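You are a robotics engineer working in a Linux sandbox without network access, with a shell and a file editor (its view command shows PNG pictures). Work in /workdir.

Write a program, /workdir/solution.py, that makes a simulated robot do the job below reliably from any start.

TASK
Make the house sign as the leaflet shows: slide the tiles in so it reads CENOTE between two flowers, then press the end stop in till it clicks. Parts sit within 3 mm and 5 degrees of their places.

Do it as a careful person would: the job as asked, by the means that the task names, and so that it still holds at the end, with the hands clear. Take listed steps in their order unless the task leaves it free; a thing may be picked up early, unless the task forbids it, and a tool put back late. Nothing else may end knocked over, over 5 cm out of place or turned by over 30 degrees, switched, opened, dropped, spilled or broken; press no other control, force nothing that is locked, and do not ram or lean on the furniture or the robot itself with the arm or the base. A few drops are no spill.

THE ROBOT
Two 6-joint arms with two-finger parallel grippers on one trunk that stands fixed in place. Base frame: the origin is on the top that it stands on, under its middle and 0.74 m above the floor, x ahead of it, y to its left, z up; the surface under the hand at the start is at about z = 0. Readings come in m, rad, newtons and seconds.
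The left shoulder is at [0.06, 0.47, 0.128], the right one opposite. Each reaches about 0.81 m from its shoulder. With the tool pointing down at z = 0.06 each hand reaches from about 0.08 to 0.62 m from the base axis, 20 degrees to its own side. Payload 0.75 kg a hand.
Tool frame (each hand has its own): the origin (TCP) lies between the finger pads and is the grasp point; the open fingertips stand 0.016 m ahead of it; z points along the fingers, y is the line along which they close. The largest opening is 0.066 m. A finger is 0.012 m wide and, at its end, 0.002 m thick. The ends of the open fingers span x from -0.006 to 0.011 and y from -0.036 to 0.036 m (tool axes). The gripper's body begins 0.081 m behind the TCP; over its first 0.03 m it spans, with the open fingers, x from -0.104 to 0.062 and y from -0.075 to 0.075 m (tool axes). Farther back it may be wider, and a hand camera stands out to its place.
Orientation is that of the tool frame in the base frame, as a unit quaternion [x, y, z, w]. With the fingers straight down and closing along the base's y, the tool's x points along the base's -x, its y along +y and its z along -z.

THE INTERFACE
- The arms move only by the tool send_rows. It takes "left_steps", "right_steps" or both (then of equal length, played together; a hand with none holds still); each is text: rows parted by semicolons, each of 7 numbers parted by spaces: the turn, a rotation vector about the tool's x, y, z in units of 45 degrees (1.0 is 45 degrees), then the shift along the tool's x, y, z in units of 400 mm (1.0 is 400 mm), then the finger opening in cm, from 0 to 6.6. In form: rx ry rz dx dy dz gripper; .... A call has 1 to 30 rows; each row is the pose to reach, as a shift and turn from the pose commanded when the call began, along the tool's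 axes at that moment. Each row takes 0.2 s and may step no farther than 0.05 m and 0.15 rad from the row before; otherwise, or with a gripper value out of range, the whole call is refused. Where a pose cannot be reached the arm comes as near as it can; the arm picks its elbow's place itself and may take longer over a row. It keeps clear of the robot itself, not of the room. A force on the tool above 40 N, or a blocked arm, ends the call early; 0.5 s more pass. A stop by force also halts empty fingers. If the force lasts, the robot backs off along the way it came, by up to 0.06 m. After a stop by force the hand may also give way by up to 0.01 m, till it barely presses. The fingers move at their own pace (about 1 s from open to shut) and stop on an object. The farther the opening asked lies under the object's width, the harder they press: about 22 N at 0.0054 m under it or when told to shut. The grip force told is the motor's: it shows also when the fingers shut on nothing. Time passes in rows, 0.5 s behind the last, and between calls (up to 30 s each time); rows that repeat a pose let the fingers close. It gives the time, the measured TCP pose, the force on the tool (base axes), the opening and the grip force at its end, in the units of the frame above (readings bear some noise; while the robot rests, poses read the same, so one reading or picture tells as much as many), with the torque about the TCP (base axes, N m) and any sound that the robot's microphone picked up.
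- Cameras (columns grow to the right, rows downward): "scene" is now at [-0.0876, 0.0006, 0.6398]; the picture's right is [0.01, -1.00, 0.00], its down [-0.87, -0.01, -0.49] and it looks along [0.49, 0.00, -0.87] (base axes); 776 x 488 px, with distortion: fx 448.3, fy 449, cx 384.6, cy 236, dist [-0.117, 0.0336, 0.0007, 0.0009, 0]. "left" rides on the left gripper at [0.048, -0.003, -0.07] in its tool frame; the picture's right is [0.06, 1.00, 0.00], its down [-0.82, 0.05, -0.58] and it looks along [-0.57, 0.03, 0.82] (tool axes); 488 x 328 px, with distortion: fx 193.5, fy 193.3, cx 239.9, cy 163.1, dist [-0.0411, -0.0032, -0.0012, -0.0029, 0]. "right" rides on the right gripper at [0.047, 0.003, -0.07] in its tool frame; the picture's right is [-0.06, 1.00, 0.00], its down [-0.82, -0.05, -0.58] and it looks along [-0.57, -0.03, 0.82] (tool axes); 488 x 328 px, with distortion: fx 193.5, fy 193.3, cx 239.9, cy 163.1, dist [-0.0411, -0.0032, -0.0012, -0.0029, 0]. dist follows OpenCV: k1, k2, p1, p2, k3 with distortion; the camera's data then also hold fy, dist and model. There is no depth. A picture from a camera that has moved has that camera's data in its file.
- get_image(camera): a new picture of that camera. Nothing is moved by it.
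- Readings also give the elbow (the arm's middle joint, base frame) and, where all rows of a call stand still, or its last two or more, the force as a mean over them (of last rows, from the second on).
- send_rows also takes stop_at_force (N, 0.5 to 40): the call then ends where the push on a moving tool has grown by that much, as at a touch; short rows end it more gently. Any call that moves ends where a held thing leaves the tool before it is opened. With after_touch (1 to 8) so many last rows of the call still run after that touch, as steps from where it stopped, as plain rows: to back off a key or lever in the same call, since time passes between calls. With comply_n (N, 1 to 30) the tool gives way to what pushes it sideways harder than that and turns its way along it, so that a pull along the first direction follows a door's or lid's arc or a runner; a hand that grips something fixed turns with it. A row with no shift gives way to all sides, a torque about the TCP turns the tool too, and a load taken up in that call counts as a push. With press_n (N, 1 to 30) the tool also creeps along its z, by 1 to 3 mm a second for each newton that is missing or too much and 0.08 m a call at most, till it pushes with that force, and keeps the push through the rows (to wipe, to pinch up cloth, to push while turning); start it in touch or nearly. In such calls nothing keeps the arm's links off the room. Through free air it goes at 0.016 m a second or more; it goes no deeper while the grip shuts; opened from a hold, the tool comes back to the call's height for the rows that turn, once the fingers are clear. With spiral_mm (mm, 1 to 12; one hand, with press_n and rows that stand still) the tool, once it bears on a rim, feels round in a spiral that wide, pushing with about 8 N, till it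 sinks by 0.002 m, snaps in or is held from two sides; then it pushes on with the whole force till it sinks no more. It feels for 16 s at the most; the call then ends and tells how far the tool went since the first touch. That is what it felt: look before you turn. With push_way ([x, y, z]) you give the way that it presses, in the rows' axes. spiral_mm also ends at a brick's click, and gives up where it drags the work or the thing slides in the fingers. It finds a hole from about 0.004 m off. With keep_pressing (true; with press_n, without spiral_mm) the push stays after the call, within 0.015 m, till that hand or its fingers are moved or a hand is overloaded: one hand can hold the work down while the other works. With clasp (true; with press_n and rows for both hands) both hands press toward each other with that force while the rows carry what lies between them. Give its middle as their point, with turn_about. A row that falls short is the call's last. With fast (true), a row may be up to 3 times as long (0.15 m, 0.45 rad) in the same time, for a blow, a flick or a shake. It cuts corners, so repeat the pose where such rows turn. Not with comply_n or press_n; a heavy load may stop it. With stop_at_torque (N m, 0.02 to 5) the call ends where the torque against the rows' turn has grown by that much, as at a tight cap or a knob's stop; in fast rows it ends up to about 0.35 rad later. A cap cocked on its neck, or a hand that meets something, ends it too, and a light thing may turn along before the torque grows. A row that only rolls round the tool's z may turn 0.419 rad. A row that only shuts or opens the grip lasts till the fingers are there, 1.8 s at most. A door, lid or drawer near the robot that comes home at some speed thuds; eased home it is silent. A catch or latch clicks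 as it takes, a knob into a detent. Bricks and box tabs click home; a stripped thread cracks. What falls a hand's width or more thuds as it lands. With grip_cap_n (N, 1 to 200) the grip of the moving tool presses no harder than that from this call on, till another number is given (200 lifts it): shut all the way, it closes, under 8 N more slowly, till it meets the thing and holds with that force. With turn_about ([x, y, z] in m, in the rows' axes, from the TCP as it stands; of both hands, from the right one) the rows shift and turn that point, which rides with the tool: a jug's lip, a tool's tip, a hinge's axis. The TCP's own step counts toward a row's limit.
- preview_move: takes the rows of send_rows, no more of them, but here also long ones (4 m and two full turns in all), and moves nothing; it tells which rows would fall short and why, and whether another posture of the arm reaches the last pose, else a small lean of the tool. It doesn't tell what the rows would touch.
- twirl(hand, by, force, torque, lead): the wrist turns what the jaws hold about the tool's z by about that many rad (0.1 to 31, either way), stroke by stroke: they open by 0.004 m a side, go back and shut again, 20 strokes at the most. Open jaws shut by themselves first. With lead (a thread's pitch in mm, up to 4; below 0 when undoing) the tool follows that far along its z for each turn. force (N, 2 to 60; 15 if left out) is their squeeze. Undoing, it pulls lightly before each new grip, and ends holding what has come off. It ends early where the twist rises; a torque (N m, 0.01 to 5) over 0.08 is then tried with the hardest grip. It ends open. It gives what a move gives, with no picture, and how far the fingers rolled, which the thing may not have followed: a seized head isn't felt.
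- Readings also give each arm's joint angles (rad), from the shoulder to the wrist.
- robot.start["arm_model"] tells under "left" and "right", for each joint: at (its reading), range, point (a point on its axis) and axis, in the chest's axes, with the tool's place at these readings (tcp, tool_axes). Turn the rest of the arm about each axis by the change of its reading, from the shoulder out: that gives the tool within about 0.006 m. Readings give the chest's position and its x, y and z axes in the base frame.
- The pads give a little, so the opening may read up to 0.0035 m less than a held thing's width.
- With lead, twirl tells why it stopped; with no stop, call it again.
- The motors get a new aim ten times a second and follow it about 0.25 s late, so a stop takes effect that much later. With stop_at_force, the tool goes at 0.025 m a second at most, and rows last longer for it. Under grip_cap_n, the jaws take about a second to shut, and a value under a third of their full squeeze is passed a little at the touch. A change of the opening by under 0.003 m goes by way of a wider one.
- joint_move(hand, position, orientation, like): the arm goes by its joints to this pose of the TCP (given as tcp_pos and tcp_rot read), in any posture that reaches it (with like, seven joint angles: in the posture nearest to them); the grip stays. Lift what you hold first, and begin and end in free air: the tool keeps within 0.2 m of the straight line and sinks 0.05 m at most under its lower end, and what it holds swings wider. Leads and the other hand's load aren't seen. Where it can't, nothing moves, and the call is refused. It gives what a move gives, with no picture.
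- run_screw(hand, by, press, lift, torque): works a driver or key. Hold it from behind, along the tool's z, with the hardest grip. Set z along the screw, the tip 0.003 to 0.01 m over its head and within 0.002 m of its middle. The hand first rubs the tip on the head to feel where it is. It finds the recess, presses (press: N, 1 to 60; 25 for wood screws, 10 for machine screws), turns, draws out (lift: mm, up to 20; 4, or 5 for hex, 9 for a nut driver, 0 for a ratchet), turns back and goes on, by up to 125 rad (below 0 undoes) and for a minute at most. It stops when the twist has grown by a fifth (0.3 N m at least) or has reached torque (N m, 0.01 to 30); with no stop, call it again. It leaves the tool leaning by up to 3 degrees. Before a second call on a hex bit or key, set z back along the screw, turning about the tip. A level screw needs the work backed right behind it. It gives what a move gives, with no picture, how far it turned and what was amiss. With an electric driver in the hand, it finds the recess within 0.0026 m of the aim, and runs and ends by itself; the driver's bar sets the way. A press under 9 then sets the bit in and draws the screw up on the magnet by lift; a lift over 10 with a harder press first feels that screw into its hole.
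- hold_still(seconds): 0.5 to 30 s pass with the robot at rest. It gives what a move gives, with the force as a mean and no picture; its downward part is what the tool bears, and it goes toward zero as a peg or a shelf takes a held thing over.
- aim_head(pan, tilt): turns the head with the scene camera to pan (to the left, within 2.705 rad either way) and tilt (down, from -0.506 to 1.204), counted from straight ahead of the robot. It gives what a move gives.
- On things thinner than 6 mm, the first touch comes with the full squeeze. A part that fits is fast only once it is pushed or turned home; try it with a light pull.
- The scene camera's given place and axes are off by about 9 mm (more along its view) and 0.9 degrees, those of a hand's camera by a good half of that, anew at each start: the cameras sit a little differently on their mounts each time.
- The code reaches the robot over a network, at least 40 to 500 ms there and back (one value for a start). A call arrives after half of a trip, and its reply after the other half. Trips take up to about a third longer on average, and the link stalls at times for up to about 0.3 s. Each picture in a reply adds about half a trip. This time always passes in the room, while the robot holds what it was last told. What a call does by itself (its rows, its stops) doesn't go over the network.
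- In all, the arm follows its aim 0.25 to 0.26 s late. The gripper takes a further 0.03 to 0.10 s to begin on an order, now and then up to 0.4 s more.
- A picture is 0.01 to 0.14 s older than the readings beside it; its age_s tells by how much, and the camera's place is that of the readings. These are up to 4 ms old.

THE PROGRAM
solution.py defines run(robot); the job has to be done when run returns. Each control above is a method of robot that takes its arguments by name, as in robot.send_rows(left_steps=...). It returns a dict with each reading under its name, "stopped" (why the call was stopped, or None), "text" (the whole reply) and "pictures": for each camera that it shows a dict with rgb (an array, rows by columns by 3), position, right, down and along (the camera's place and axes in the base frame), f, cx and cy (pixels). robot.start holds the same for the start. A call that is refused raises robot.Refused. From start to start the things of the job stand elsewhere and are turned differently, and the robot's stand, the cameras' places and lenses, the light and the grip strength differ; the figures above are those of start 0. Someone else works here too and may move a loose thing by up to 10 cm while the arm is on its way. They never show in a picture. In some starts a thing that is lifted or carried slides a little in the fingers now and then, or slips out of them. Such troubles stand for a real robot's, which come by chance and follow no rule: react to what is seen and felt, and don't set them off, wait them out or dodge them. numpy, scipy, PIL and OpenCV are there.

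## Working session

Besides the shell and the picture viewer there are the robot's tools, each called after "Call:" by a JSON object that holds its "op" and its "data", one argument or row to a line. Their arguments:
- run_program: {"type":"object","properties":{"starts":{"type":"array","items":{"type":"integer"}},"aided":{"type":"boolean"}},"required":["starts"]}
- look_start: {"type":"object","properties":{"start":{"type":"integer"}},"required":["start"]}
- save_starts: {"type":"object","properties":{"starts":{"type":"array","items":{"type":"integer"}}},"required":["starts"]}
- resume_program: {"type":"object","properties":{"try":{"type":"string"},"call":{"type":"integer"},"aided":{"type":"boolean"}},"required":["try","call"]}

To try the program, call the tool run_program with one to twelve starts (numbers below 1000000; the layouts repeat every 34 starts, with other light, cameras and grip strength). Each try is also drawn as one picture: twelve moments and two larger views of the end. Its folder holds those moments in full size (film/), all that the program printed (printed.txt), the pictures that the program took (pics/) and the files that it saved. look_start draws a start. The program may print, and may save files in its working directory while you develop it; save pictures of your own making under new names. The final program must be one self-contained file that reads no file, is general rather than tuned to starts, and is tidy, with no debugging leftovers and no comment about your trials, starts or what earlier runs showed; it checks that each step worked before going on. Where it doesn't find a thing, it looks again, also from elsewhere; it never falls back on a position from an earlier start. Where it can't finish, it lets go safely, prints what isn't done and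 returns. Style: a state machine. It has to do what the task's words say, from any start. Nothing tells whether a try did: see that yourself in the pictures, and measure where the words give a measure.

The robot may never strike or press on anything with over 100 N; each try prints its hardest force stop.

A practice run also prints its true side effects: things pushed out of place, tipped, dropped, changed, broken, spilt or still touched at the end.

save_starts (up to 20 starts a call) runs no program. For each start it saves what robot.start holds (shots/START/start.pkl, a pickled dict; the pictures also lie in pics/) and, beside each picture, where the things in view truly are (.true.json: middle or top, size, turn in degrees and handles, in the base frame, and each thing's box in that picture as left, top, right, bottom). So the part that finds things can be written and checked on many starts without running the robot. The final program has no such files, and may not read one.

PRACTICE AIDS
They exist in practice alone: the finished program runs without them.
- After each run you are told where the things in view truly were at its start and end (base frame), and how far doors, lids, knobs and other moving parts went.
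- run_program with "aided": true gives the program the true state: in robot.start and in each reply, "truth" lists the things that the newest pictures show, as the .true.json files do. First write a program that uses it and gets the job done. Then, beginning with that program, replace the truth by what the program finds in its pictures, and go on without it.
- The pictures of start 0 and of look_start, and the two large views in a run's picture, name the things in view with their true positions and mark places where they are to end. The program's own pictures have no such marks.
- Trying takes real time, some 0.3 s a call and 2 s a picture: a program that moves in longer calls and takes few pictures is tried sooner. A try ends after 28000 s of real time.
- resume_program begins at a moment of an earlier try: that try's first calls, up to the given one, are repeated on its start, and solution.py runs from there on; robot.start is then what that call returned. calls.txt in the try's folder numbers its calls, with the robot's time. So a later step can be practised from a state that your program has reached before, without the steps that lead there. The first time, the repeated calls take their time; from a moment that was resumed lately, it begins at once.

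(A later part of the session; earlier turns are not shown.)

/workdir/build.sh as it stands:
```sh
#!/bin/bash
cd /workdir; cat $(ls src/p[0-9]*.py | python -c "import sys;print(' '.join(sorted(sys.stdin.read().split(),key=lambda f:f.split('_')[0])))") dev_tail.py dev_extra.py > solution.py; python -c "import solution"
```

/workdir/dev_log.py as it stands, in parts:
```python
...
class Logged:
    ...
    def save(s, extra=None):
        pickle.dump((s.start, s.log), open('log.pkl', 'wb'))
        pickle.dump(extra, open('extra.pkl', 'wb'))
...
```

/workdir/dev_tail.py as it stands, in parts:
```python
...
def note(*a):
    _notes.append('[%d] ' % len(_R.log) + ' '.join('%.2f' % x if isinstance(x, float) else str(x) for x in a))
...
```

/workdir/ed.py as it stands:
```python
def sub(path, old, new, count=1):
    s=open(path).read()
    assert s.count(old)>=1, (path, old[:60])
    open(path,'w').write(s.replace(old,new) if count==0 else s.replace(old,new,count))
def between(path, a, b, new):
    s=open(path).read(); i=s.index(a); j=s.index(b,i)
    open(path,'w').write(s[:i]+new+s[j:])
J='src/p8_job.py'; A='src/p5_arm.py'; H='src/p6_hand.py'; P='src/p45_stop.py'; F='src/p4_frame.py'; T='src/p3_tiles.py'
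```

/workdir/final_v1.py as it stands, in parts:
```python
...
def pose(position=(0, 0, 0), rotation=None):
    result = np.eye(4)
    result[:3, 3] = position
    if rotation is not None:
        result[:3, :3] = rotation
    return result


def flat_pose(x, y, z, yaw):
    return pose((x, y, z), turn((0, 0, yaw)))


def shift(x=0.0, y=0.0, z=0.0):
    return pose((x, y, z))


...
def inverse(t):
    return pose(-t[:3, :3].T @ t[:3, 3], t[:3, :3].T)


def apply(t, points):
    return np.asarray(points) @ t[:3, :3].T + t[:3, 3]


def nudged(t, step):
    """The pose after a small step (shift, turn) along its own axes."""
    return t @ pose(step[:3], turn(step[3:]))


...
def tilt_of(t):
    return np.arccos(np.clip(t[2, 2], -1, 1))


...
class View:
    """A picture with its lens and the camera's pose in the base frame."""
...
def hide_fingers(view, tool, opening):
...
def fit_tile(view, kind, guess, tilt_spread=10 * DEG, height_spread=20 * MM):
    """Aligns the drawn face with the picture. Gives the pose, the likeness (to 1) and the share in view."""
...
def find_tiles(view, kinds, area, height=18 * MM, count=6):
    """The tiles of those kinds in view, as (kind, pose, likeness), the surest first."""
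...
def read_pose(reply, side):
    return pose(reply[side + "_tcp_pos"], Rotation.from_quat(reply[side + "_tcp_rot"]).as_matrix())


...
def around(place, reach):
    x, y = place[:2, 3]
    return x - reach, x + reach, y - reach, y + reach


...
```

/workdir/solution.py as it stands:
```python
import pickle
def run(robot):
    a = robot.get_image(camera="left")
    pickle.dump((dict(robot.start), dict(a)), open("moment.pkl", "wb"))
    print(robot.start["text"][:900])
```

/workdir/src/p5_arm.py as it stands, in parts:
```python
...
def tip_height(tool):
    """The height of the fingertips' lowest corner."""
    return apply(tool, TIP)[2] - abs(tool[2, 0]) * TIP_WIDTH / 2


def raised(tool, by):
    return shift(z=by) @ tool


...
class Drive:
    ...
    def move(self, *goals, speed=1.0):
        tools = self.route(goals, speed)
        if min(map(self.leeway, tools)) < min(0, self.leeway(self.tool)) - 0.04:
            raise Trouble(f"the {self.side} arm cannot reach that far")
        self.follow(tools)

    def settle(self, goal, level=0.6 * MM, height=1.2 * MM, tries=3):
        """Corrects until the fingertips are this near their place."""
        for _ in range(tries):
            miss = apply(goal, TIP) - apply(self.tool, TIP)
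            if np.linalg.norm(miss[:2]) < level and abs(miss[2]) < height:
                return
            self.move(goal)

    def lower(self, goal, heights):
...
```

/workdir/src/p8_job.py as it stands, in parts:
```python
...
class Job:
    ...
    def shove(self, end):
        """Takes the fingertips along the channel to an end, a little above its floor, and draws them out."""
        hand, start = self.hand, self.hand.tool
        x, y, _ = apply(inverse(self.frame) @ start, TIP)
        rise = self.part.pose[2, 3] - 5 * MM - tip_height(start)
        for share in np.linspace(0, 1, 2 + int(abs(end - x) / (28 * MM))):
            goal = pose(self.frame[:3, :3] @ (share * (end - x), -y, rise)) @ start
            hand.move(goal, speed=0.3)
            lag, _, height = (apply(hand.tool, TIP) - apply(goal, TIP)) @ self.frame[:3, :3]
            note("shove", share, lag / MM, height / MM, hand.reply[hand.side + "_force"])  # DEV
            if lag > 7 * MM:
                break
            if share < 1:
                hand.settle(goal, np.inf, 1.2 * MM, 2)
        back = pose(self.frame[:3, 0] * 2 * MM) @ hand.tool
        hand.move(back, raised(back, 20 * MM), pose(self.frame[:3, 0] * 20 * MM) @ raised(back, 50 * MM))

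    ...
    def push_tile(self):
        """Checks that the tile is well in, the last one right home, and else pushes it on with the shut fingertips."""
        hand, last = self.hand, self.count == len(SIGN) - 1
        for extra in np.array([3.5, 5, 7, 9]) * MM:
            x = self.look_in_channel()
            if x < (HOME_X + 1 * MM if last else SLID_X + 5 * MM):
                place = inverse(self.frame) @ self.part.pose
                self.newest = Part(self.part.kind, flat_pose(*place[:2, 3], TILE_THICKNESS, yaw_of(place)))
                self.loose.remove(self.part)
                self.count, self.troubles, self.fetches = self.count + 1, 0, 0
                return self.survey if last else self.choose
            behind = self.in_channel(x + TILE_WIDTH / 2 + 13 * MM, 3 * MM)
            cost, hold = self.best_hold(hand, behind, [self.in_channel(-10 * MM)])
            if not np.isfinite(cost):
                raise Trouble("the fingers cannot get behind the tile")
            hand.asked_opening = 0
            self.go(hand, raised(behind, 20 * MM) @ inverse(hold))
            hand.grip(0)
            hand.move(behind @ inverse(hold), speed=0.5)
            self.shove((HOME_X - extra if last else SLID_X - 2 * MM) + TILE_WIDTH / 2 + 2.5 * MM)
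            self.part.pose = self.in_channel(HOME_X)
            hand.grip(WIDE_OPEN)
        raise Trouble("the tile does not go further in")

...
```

```bash
cd /workdir && ./build.sh && cat > t8.py <<'EOF'
import pickle, json, numpy as np, cv2, sys
np.set_printoptions(precision=2, suppress=True, linewidth=160)
import importlib.util
sp=importlib.util.spec_from_file_location('s','final_v1.py'); s=importlib.util.module_from_spec(sp); sp.loader.exec_module(s)
from PIL import Image
MM=s.MM
def load(run,name):
    j=json.load(open(f'runs/{run}/pics/{name}.json')); return j
print(load('019_start10210','005_left').keys())
for r in ('021','022'):
    st,a=pickle.load(open(f'runs/{r}_start10210/moment.pkl','rb'))
    print([k for k in st], st['truth'][0] if 'truth' in st else None)
    for t in a.get('truth',[]): print(t)
    Image.fromarray(a['pictures']['left']['rgb']).resize((976,656)).save(f'v/mom{r}.png')
a=np.hstack([cv2.imread(f'v/mom{r}.png') for r in ('021','022')]); cv2.imwrite('v/m.png',a)
EOF
python3 t8.py | cut -c1-400; cat src/p1_base*.py | head -120
```

```text
dict_keys(['position', 'right', 'down', 'along', 'f', 'cx', 'cy', 'fy', 'dist', 'model', 'age_s'])
['stopped', 'text', 'time_s', 'left_tcp_pos', 'left_tcp_rot', 'left_force', 'left_moment', 'left_finger_gap', 'left_gripper_force', 'left_joint angles', 'left_elbow', 'right_tcp_pos', 'right_tcp_rot', 'right_force', 'right_moment', 'right_finger_gap', 'right_gripper_force', 'right_joint angles', 'right_elbow', "left joints allow a turn about the tool's z of", 'chest position', 'chest axes', 'head 
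{'name': 'iron sign frame', 'centre': [0.223, -0.093, 0.01], 'size': [0.454, 0.133, 0.021], 'yaw': 64.0, 'tilt': 0, 'foot_top_z': [0.0, 0.021]}
{'name': 'flower tile', 'centre': [0.458, -0.174, 0.016], 'size': [0.048, 0.095, 0.008], 'yaw': -96.0, 'tilt': 0, 'foot_top_z': [0.012, 0.02]}
{'name': 'letter tile', 'centre': [0.209, -0.15, 0.014], 'size': [0.048, 0.095, 0.008], 'yaw': 64.0, 'tilt': 0, 'foot_top_z': [0.01, 0.018]}
{'name': 'letter tile', 'centre': [0.33, 0.093, 0.014], 'size': [0.048, 0.095, 0.008], 'yaw': 64.0, 'tilt': 0, 'foot_top_z': [0.01, 0.018]}
{'name': 'letter tile', 'centre': [0.252, -0.065, 0.014], 'size': [0.048, 0.095, 0.008], 'yaw': 64.0, 'tilt': 0, 'foot_top_z': [0.01, 0.018]}
{'name': 'letter tile', 'centre': [0.273, -0.021, 0.014], 'size': [0.048, 0.095, 0.008], 'yaw': 64.0, 'tilt': 0, 'foot_top_z': [0.01, 0.018]}
{'name': 'letter tile', 'centre': [0.298, 0.029, 0.014], 'size': [0.048, 0.095, 0.008], 'yaw': 64.0, 'tilt': 0, 'foot_top_z': [0.01, 0.018]}
{'name': 'letter tile', 'centre': [0.23, -0.108, 0.014], 'size': [0.048, 0.095, 0.008], 'yaw': 64.0, 'tilt': 0, 'foot_top_z': [0.01, 0.018]}
{'name': 'flower tile', 'centre': [0.187, -0.194, 0.014], 'size': [0.048, 0.095, 0.008], 'yaw': 64.0, 'tilt': 0, 'foot_top_z': [0.01, 0.018]}
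{'name': 'end stop', 'centre': [0.355, -0.391, 0.007], 'size': [0.014, 0.048, 0.026], 'yaw': 158.0, 'tilt': 90, 'foot_top_z': [0.0, 0.014]}
{'name': 'leaflet', 'centre': [0.667, -0.031, 0.133], 'size': [0.42, 0.193, 0.265], 'yaw': -97.0, 'tilt': 0, 'foot_top_z': [0.0, 0.265]}
['stopped', 'text', 'time_s', 'left_tcp_pos', 'left_tcp_rot', 'left_force', 'left_moment', 'left_finger_gap', 'left_gripper_force', 'left_joint angles', 'left_elbow', 'right_tcp_pos', 'right_tcp_rot', 'right_force', 'right_moment', 'right_finger_gap', 'right_gripper_force', 'right_joint angles', 'right_elbow', "left joints allow a turn about the tool's z of", 'chest position', 'chest axes', 'head 
{'name': 'iron sign frame', 'centre': [0.223, -0.093, 0.01], 'size': [0.454, 0.133, 0.021], 'yaw': 64.0, 'tilt': 0, 'foot_top_z': [0.0, 0.021]}
{'name': 'flower tile', 'centre': [0.458, -0.174, 0.016], 'size': [0.048, 0.095, 0.008], 'yaw': -96.0, 'tilt': 0, 'foot_top_z': [0.012, 0.02]}
{'name': 'letter tile', 'centre': [0.209, -0.151, 0.014], 'size': [0.048, 0.095, 0.008], 'yaw': 64.0, 'tilt': 0, 'foot_top_z': [0.01, 0.018]}
{'name': 'letter tile', 'centre': [0.323, 0.079, 0.014], 'size': [0.048, 0.095, 0.008], 'yaw': 64.0, 'tilt': 0, 'foot_top_z': [0.01, 0.018]}
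{'name': 'letter tile', 'centre': [0.252, -0.065, 0.014], 'size': [0.048, 0.095, 0.008], 'yaw': 64.0, 'tilt': 0, 'foot_top_z': [0.01, 0.018]}
{'name': 'letter tile', 'centre': [0.273, -0.022, 0.014], 'size': [0.048, 0.095, 0.008], 'yaw': 64.0, 'tilt': 0, 'foot_top_z': [0.01, 0.018]}
{'name': 'letter tile', 'centre': [0.297, 0.027, 0.014], 'size': [0.048, 0.095, 0.008], 'yaw': 64.0, 'tilt': 0, 'foot_top_z': [0.01, 0.018]}
{'name': 'letter tile', 'centre': [0.23, -0.108, 0.014], 'size': [0.048, 0.095, 0.008], 'yaw': 64.0, 'tilt': 0, 'foot_top_z': [0.01, 0.018]}
{'name': 'flower tile', 'centre': [0.187, -0.194, 0.014], 'size': [0.048, 0.095, 0.008], 'yaw': 64.0, 'tilt': 0, 'foot_top_z': [0.01, 0.018]}
{'name': 'end stop', 'centre': [0.355, -0.391, 0.007], 'size': [0.014, 0.048, 0.026], 'yaw': 158.0, 'tilt': 90, 'foot_top_z': [0.0, 0.014]}
{'name': 'leaflet', 'centre': [0.667, -0.031, 0.133], 'size': [0.42, 0.193, 0.265], 'yaw': -97.0, 'tilt': 0, 'foot_top_z': [0.0, 0.265]}
"""Makes the house sign: slides the tiles into the frame so that it reads CENOTE between two flowers,
then presses the end stop in till it clicks.

From the top down: poses and pictures, finders for the fingers and for each thing of the job, control of
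the soft arms, and the job itself as a state machine. Lengths are in metres and angles in radians.
"""

import functools
import itertools
from dataclasses import dataclass

import cv2
import numpy as np
from scipy import ndimage
from scipy.spatial.transform import Rotation

MM = 0.001
DEG = np.pi / 180
UP = np.array([0.0, 0.0, 1.0])


# ---------------------------------------------------------------- poses (4 x 4)

def turn(vector):
    """Rotation matrix of a rotation vector."""
    return cv2.Rodrigues(np.asarray(vector, float))[0]


def turn_vector(matrix):
    return Rotation.from_matrix(matrix[:3, :3]).as_rotvec()


def pose(position=(0, 0, 0), rotation=None):
    result = np.eye(4)
    result[:3, 3] = position
    if rotation is not None:
        result[:3, :3] = rotation
    return result


def flat_pose(x, y, z, yaw):
    return pose((x, y, z), turn((0, 0, yaw)))


def shift(x=0.0, y=0.0, z=0.0):
    return pose((x, y, z))


def spin(x=0.0, y=0.0, z=0.0):
    return pose(rotation=turn((x, y, z)))


def inverse(t):
    return pose(-t[:3, :3].T @ t[:3, 3], t[:3, :3].T)


def apply(t, points):
    return np.asarray(points) @ t[:3, :3].T + t[:3, 3]


def nudged(t, step):
    """The pose after a small step (shift, turn) along its own axes."""
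    return t @ pose(step[:3], turn(step[3:]))


def step_between(a, b):
    relative = inverse(a) @ b
    return np.r_[relative[:3, 3], turn_vector(relative)]


def yaw_of(t):
    return np.arctan2(t[1, 0], t[0, 0])


def tilt_of(t):
    return np.arccos(np.clip(t[2, 2], -1, 1))


def levelled(t):
    return flat_pose(*t[:3, 3], yaw_of(t))


def wrapped(angle, period=2 * np.pi):
    return (angle + period / 2) % period - period / 2


def gap(a, b):
    """Level distance between two poses."""
    return np.linalg.norm(a[:2, 3] - b[:2, 3])


# ---------------------------------------------------------------- pictures

class View:
    """A picture with its lens and the camera's pose in the base frame."""

    def __init__(self, picture):
        self.rgb = np.asarray(picture["rgb"], np.float32)
        axes = np.array([picture["right"], picture["down"], picture["along"]]).T
        self.pose = pose(picture["position"], Rotation.from_matrix(axes).as_matrix())
        self.lens = np.array([[picture["f"], 0, picture["cx"]],
                              [0, picture.get("fy", picture["f"]), picture["cy"]], [0, 0, 1.0]])
        self.distortion = np.array(picture.get("dist", np.zeros(5)), float)
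        self.clear = np.zeros(self.rgb.shape[:2], np.float32)
        self.clear[2:-2, 2:-2] = 1

    def project(self, points):
        local = (np.asarray(points) - self.pose[:3, 3]) @ self.pose[:3, :3]
        depth = np.maximum(local[..., 2], 1e-4)
        x, y = local[..., 0] / depth, local[..., 1] / depth
        k1, k2, p1, p2, k3 = self.distortion
        r = x * x + y * y
        near = np.minimum(r, 4.0)
        gain = 1 + near * (k1 + near * (k2 + near * k3))
        u = x * gain + 2 * p1 * x * y + p2 * (near + 2 * x * x)
        v = y * gain + p1 * (near + 2 * y * y) + 2 * p2 * x * y
        pixels = np.stack([u * self.lens[0, 0] + self.lens[0, 2], v * self.lens[1, 1] + self.lens[1, 2]], -1)
        return np.where((r < 6)[..., None], pixels, -1e3)

    def on_level(self, point, height):
```

View /workdir/v/m.png

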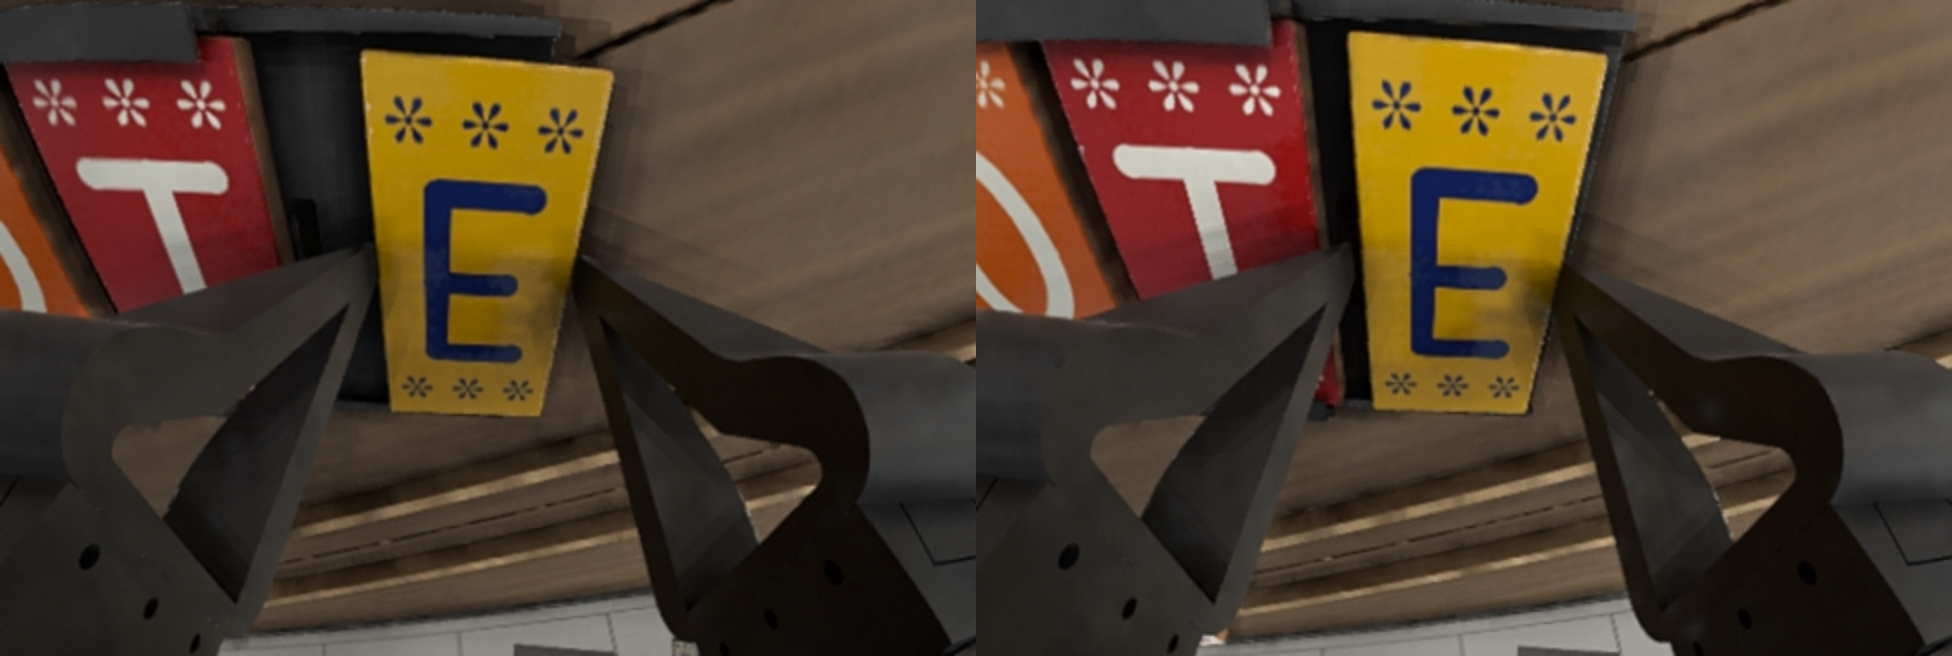

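```bash
cd /workdir && sed -n 1,75p src/p4_frame*.py && cat > t8.py <<'EOF'
import pickle, json, numpy as np, cv2, sys
np.set_printoptions(precision=2, suppress=True, linewidth=160)
import importlib.util
sp=importlib.util.spec_from_file_location('s','final_v1.py'); s=importlib.util.module_from_spec(sp); sp.loader.exec_module(s)
MM,DEG=s.MM,s.DEG; U6=np.r_[[MM]*3,[DEG]*3]
fingers=s.nudged(np.eye(4),np.array([-2.32,-0.75,8.35,0.23,0.06,0.2])*U6)
for r in sys.argv[1:]:
    st,a=pickle.load(open(f'runs/{r}_start10210/moment.pkl','rb'))
    view=s.View(a['pictures']['left']); read=s.read_pose(st,'left')
    mount=s.inverse(fingers)@s.inverse(read)@view.pose
    tool=read; view.pose=tool@mount; op=st['left_finger_gap']
    s.hide_fingers(view,tool,op)
    fr=a['truth'][0]; frame=s.flat_pose(*fr['centre'][:2],0.01,fr['yaw']*DEG)@s.shift(0.1705)
    tiles=s.find_tiles(view,['E','T'],s.around(tool,0.15),0.02,3)
    print(r,'read z',read[2,3]/MM,'op',op/MM,'frame',fr['centre'])
    for k,p,_ in tiles:
        p,l,_=s.fit_tile(view,k,p)
        print(' ',k,round(l,2),'tips rel. tile face',[s.apply(s.inverse(p)@tool,s.TIP+(0,sg*op/2,0))/MM for sg in (1,-1)], 'tilt',s.tilt_of(p)/DEG, p[:3,3]/MM)
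    for t in a['truth']:
        if 'tile' in t['name'] and t['centre'][0]>0.26 and t['centre'][0]<0.4: print('   true',s.apply(s.inverse(frame),t['centre'])/MM)
EOF
python3 t8.py 021 022
```

```text
# ---------------------------------------------------------------- the frame and the leaflet
# The frame's pose is that of the slot's middle in its floor: x toward the mouth, y toward the scrolls.

TABLE, WIDER_TABLE = (0.02, 0.68, -0.56, 0.56), (0.02, 0.68, -0.68, 0.68)
FLOOR, PLATE = 10 * MM, 1.5 * MM
SLOT_X, SLOT_Y = 2.9 * MM, 15.1 * MM
LIP_END, LIP_TOP, LIP_THICKNESS, LIP_Y, RAIL_Y = -9.8 * MM, 10.5 * MM, 1 * MM, 42.9 * MM, 52.2 * MM
MOUTH_END, WALL_TOP, WALL_Y = 56.4 * MM, 4.1 * MM, 54.0 * MM
CLOSED_END = -397.4 * MM
LEAFLET_WIDTH, LEAFLET_HEIGHT, LEAFLET_LEAN = 0.42, 0.265, 20 * DEG


def warmth(rgb):
    """High on wood, low on iron and paper."""
    return np.log((rgb[..., 0] + 8) / (rgb[..., 2] + 8))


def over_frame(frame, points, margin=0.0):
    x, y, _ = np.moveaxis(apply(inverse(frame), points), -1, 0)
    return (CLOSED_END - margin < x) & (x < MOUTH_END + margin) & (abs(y) < WALL_Y + margin)


def frame_outline(eye):
    corners = [(-SLOT_X, SLOT_Y, 0), (SLOT_X, SLOT_Y, 0), (SLOT_X, -SLOT_Y, 0), (-SLOT_X, -SLOT_Y, 0)]
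    edges = [(a, b, "slot") for a, b in zip(corners, corners[1:] + corners[:1])]
    for side in (1, -1):
        lip, wall = (LIP_TOP, WALL_TOP) if side * eye[1] < RAIL_Y else (-PLATE, -PLATE)
        edges += [(*pair[::side], "rim") for pair in (
            [(CLOSED_END, side * RAIL_Y, lip), (LIP_END, side * RAIL_Y, lip)],
            [(LIP_END + 6 * MM, side * RAIL_Y, wall), (MOUTH_END, side * WALL_Y, wall)])]
        inner = LIP_TOP - LIP_THICKNESS * (side * eye[1] < LIP_Y)
        edges.append(((CLOSED_END + 0.015, side * LIP_Y, inner), (LIP_END, side * LIP_Y, inner), "lip"))
    mouth, closed = 0 if eye[0] < MOUTH_END else -PLATE, LIP_TOP if eye[0] > CLOSED_END else -PLATE
    return edges + [((MOUTH_END, 0.05, mouth), (MOUTH_END, -0.05, mouth), "end"),
                    ((CLOSED_END, -0.05, closed), (CLOSED_END, 0.05, closed), "end")]


def fit_frame(view, guess, spread, reaches, near):
    iron = -20 * warmth(view.rgb)
    images = {"rim": iron, "end": iron, "slot": -2.5 * np.sqrt(view.rgb.mean(2))}
    if near:
        images["lip"] = 1.5 * np.sqrt(view.rgb)
    return fit_outline(view, guess, frame_outline, images, spread, reaches)


def refined_frame(view, frame):
    return levelled(fit_frame(view, frame, [0.5 * MM] * 3 + [0.2 * DEG] * 3, (4, 2, 2), True)[0])


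def hide_lips(view, frame):
    for side in (1, -1):
        for x in np.arange(CLOSED_END, LIP_END - 0.01, (LIP_END - CLOSED_END) / 8):
            corners = itertools.product((x, x + (LIP_END - CLOSED_END) / 8), (side * LIP_Y, side * RAIL_Y), (TILE_THICKNESS, LIP_TOP))
            hide(view, apply(frame, list(corners)), 1)


def find_frame(view, tiles, before):
    """The frame in a picture of the whole table, or None. It is taken to point the way it did before."""
    spread = (0.02, 0.02, MM, DEG / 2, DEG / 2, 3 * DEG)
    if before is not None:
        frame, shares = fit_frame(view, flat_pose(*before[:2, 3], FLOOR, yaw_of(before)), spread, (5, 3, 2), False)
        if shares["rim"][1] > 0.65 and shares["end"][1] > 0.4 and gap(frame, before) < 8 * MM:
            return levelled(frame)
    points, colours, clear = view.top_down(TABLE, FLOOR, 4 * MM)
    warm = warmth(colours)
    other = np.clip(np.abs(warm - np.median(warm[clear])) / 0.3, 0, 1) * clear
    iron = other * (colours.mean(2) < 1.3 * np.median(colours[clear].mean(1)))
    for tile in tiles:
        iron[(abs(apply(inverse(tile), points)[..., :2]) < (TILE_WIDTH / 2, TILE_LENGTH / 2)).all(-1)] = 0.6
    half = (MOUTH_END - CLOSED_END) / 2

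    def shape(x, y):
        return contrast((abs(x) < half) & (abs(y) < RAIL_Y), (abs(x) < half + 0.015) & (abs(y) < RAIL_Y + 0.015))
021 read z 27.4 op 53.3 frame [0.223, -0.093, 0.01]
  E 0.96 tips rel. tile face [array([27.42,  1.19, -6.29]), array([-25.87,   0.96,  -7.06])] tilt 0.6095221264176629 [328.35  92.21  20.1 ]
   true [ 43.58 -14.63   4.  ]
   true [-83.87 -13.38   4.  ]
   true [-27.97 -13.93   4.  ]
022 read z 26.1 op 52.699999999999996 frame [0.223, -0.093, 0.01]
  E 0.95 tips rel. tile face [array([24.51, -1.91, -7.56]), array([-28.18,  -2.12,  -8.89])] tilt 0.7338420554303547 [321.27  77.56  20.32]
   true [ 27.93 -14.48   4.  ]
   true [-84.77 -13.82   4.  ]
   true [-30.21 -13.91   4.  ]
```

```bash
cd /workdir && cat > t9.py <<'EOF'
import sys,re,glob,numpy as np
np.set_printoptions(precision=2,suppress=True,linewidth=200)
R={}
for run in sys.argv[1:]:
  for f in glob.glob(f'runs/{run}_start*/notes.txt'):
    st=''; last=None
    for l in open(f):
        if '== ' in l: st=l.split()[2]
        m=re.match(r'\[(\d+)\] shove (\S+) (\S+) (\S+)',l)
        if m:
            R.setdefault((st,m[2]),[]).append((float(m[3]),float(m[4])))
        m=re.match(r'\[(\d+)\] laid \[([^\]]*)\] tip \[([^\]]*)\]',l)
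        if m and st=='lay_tile':
            a=np.array(m[2].split(),float); b=np.array(m[3].split(),float)
            R.setdefault(('laid z, tip-back',''),[]).append((a[2],b[2]-a[2]))
for k in sorted(R):
    a=np.array(R[k]); print(k,len(a),'lag',np.percentile(a[:,0],[0,2,50,98,100]),'height',np.percentile(a[:,1],[0,2,16,50,84,98,100]))
EOF
python3 t9.py 016 017 018 020; sed -n '/^def fit_tile/,/^def /p' src/p3_tiles*.py
```

```text
('laid z, tip-back', '') 225 lag [-1.66 -0.68  0.85  2.25  2.72] height [-1.77 -1.1  -0.52  0.21  1.37  5.48  7.03]
('push_tile', '0.00') 30 lag [-1.66 -1.6   0.04  1.13  1.16] height [-2.3  -1.69 -0.84 -0.23  0.42  0.85  1.14]
('push_tile', '0.25') 1 lag [-0.22 -0.22 -0.22 -0.22 -0.22] height [0.8 0.8 0.8 0.8 0.8 0.8 0.8]
('push_tile', '0.50') 29 lag [-0.84 -0.55  0.72  1.73  1.76] height [-1.46 -1.41 -0.56  0.    0.72  1.15  1.32]
('push_tile', '0.75') 1 lag [0.74 0.74 0.74 0.74 0.74] height [0.99 0.99 0.99 0.99 0.99 0.99 0.99]
('push_tile', '1.00') 30 lag [0.51 1.18 3.   4.06 4.21] height [-1.26 -1.1  -0.75  0.05  0.85  1.2   1.36]
('slide_tile', '0.00') 223 lag [-1.54 -1.05 -0.03  1.29  1.79] height [-3.27 -2.33 -1.03 -0.41  0.18  1.15  2.95]
('slide_tile', '0.33') 223 lag [-1.33 -0.57  0.88  2.07  2.85] height [-2.2  -1.14 -0.64 -0.08  0.38  1.07  2.15]
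('slide_tile', '0.67') 223 lag [-0.56 -0.4   1.15  3.01  4.3 ] height [-2.05 -1.29 -0.66  0.02  0.63  1.37  2.26]
('slide_tile', '1.00') 223 lag [-0.87 -0.33  1.14  3.09  3.94] height [-1.75 -1.07 -0.6   0.21  0.77  2.33  3.66]
def fit_tile(view, kind, guess, tilt_spread=10 * DEG, height_spread=20 * MM):
    """Aligns the drawn face with the picture. Gives the pose, the likeness (to 1) and the share in view."""
    ground, ink = np.array(GROUND_AND_INK[kind], np.float32)
    channel = (ink - ground) / np.abs(ink - ground).sum() + np.sign((ink - ground).sum()) / 3
    fit = align_face(view, channel, kind, guess, tilt_spread, height_spread)
    if fit[1] > 0.88 or kind == "*":
        return fit
    # Glare spoils the brightness sooner than the hue.
    return max(fit, align_face(view, channel - channel.mean(), kind, guess, tilt_spread, height_spread), key=lambda fit: fit[1])


def align_face(view, channel, kind, guess, tilt_spread, height_spread):
```

```bash
cd /workdir && cat > t10.py <<'EOF'
import pickle, json, numpy as np, cv2, sys
np.set_printoptions(precision=2, suppress=True, linewidth=160)
import importlib.util
from PIL import Image
sp=importlib.util.spec_from_file_location('s','final_v1.py'); s=importlib.util.module_from_spec(sp); sp.loader.exec_module(s)
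MM,DEG=s.MM,s.DEG; U6=np.r_[[MM]*3,[DEG]*3]
fingers=s.nudged(np.eye(4),np.array([-2.32,-0.75,8.35,0.23,0.06,0.2])*U6)
st,a=pickle.load(open('runs/021_start10210/moment.pkl','rb'))
cam=s.inverse(s.read_pose(st,'left'))@s.View(a['pictures']['left']).pose
mount=s.inverse(fingers)@cam
for n,op in (('326',44),('328',44),('336',53),('346',66),('358',66),('363',66),('364',66),('377',66),('383',66)):
    j=json.load(open(f'runs/019_start10210/pics/{n}_left.json')); j['rgb']=np.array(Image.open(f'runs/019_start10210/pics/{n}_left.png').convert('RGB'))
    view=s.View(j); tool=view.pose@s.inverse(cam); view.pose=tool@mount; s.hide_fingers(view,tool,op*MM)
    for k,p,_ in s.find_tiles(view,['E','T'],s.around(tool,0.12),0.02 if n not in('326','328') else tool[2,3]-0.006,3):
        p,l,_=s.fit_tile(view,k,p)
        print(n,k,round(l,2),'tool',tool[:3,3]/MM,'tile',p[:3,3]/MM,'tip rel',s.apply(s.inverse(p)@tool,s.TIP)/MM)
EOF
python3 t10.py
```

```text
326 T 0.99 tool [332.35  89.31  41.27] tile [298.66  26.96  19.5 ] tip rel [70.57 -1.63  9.36]
326 E 0.95 tool [332.35  89.31  41.27] tile [326.43  91.69  37.33] tip rel [ 0.34 -2.37 -9.97]
328 E 0.95 tool [333.    89.75  28.7 ] tile [327.08  92.1   24.74] tip rel [ 0.36 -2.38 -9.99]
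336 E 0.95 tool [334.47  90.14  26.83] tile [328.38  92.31  20.4 ] tip rel [ 0.61 -2.48 -7.58]
346 T 1.0 tool [325.79  72.37  71.87] tile [288.     2.48  19.31] tip rel [78.27 -2.23 41.09]
346 E 0.95 tool [325.79  72.37  71.87] tile [311.93  55.06  20.09] tip rel [21.53 -1.67 37.96]
358 T 0.99 tool [335.65  89.29  73.88] tile [283.96  -8.25  19.88] tip rel [109.35  -4.1   42.6 ]
358 E 0.99 tool [335.65  89.29  73.88] tile [307.93  44.25  20.28] tip rel [52.53 -3.04 39.77]
363 E 0.99 tool [311.57  45.12  62.94] tile [306.02  44.73  19.94] tip rel [ 2.62 -1.37 28.97]
363 T 0.99 tool [311.57  45.12  62.94] tile [281.98  -7.5   20.33] tip rel [59.39 -2.   29.98]
364 E 0.99 tool [311.69  44.98  63.16] tile [306.04  44.7   19.85] tip rel [ 2.52 -1.55 29.29]
364 T 0.99 tool [311.69  44.98  63.16] tile [281.99  -7.48  20.39] tip rel [59.3  -2.22 30.11]
377 T 0.99 tool [331.68  82.34  70.89] tile [280.96 -13.49  20.1 ] tip rel [107.4   -4.16  39.18]
377 E 0.99 tool [331.68  82.34  70.89] tile [304.9   38.86  20.3 ] tip rel [50.66 -2.9  36.69]
383 E 0.99 tool [302.67  41.46  67.47] tile [304.02  39.81  19.53] tip rel [ 1.07 -1.65 33.97]
383 T 0.99 tool [302.67  41.46  67.47] tile [280.19 -12.47  20.53] tip rel [57.81 -2.32 33.76]
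```

```bash
cd /workdir && cp -r src src_bak_019 && cat > e30.py <<'EOF'
from ed import *
sub(A, '''        """Corrects until the fingertips are this near their place."""
        for _ in range(tries):
            miss = apply(goal, TIP) - apply(self.tool, TIP)
            if np.linalg.norm(miss[:2]) < level and abs(miss[2]) < height:
                return
            self.move(goal)
''', '''        """Corrects until the fingertips are this near their place, aiming higher while friction keeps them low."""
        low = lead = 0
        for _ in range(tries):
            miss = apply(goal, TIP) - apply(self.tool, TIP)
            if np.linalg.norm(miss[:2]) < level and abs(miss[2]) < height:
                return
            lead = lead + 0.7 * miss[2] if low and miss[2] > height else 0
            low = miss[2] > height
            self.move(raised(goal, lead))
''')
sub(J, '''to an end, a little above its floor, and draws them out."""''', '''to an end, clear of its floor and the slot, and draws them out."""''')
sub(J, '''self.part.pose[2, 3] - 5 * MM - tip_height(start)''', '''self.part.pose[2, 3] - 3.5 * MM - tip_height(start)''')
sub(J, '''(share * (end - x), -y, rise)) @ start''', '''(share * (end - x), -y, rise - share * MM)) @ start''')
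sub(J, '''            lag, _, height = (apply(hand.tool, TIP) - apply(goal, TIP)) @ self.frame[:3, :3]
''', '''            lag = (apply(hand.tool, TIP) - apply(goal, TIP)) @ self.frame[:3, 0]
            height = tip_height(hand.tool) - tip_height(goal)  # DEV
''')
sub(J, '''            if lag > 7 * MM:
                break
            if share < 1:
                hand.settle(goal, np.inf, 1.2 * MM, 2)
''', '''            if share == 1 or lag > 7 * MM:
                break
            hand.settle(goal, np.inf, 1.1 * MM, 5)
            note("settled", (tip_height(hand.tool) - tip_height(goal)) / MM)  # DEV
            if tip_height(hand.tool) < tip_height(goal) - 2 * MM:
                break
''')
sub(J, '''13 * MM, 3 * MM)''', '''13 * MM, 5 * MM)''')
EOF
python3 e30.py && ./build.sh && sed -n '/def shove/,/def move_frame/p' solution.py && grep -n "settle(" solution.py
```

```text
    def shove(self, end):
        """Takes the fingertips along the channel to an end, clear of its floor and the slot, and draws them out."""
        hand, start = self.hand, self.hand.tool
        x, y, _ = apply(inverse(self.frame) @ start, TIP)
        rise = self.part.pose[2, 3] - 3.5 * MM - tip_height(start)
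        for share in np.linspace(0, 1, 2 + int(abs(end - x) / (28 * MM))):
            goal = pose(self.frame[:3, :3] @ (share * (end - x), -y, rise - share * MM)) @ start
            hand.move(goal, speed=0.3)
            lag = (apply(hand.tool, TIP) - apply(goal, TIP)) @ self.frame[:3, 0]
            height = tip_height(hand.tool) - tip_height(goal)  # DEV
            note("shove", share, lag / MM, height / MM, hand.reply[hand.side + "_force"])  # DEV
            if share == 1 or lag > 7 * MM:
                break
            hand.settle(goal, np.inf, 1.1 * MM, 5)
            note("settled", (tip_height(hand.tool) - tip_height(goal)) / MM)  # DEV
            if tip_height(hand.tool) < tip_height(goal) - 2 * MM:
                break
        back = pose(self.frame[:3, 0] * 2 * MM) @ hand.tool
        hand.move(back, raised(back, 20 * MM), pose(self.frame[:3, 0] * 20 * MM) @ raised(back, 50 * MM))

    def move_frame(self, start, end):
897:    def settle(self, goal, level=0.6 * MM, height=1.2 * MM, tries=3):
1384:        hand.settle(raised(frame @ place, height) @ inverse(self.hold), 0.5 * MM, 2 * MM)
1407:            hand.settle(goal, np.inf, 1.1 * MM, 5)
1781:        hand.settle(above_seat(TONGUE_DEPTH + 3 * MM), 0.5 * MM, 1.5 * MM, 4)
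1818:        hand.settle(raised(top, TONGUE_DEPTH + 4 * MM), 1 * MM, 3 * MM)
```

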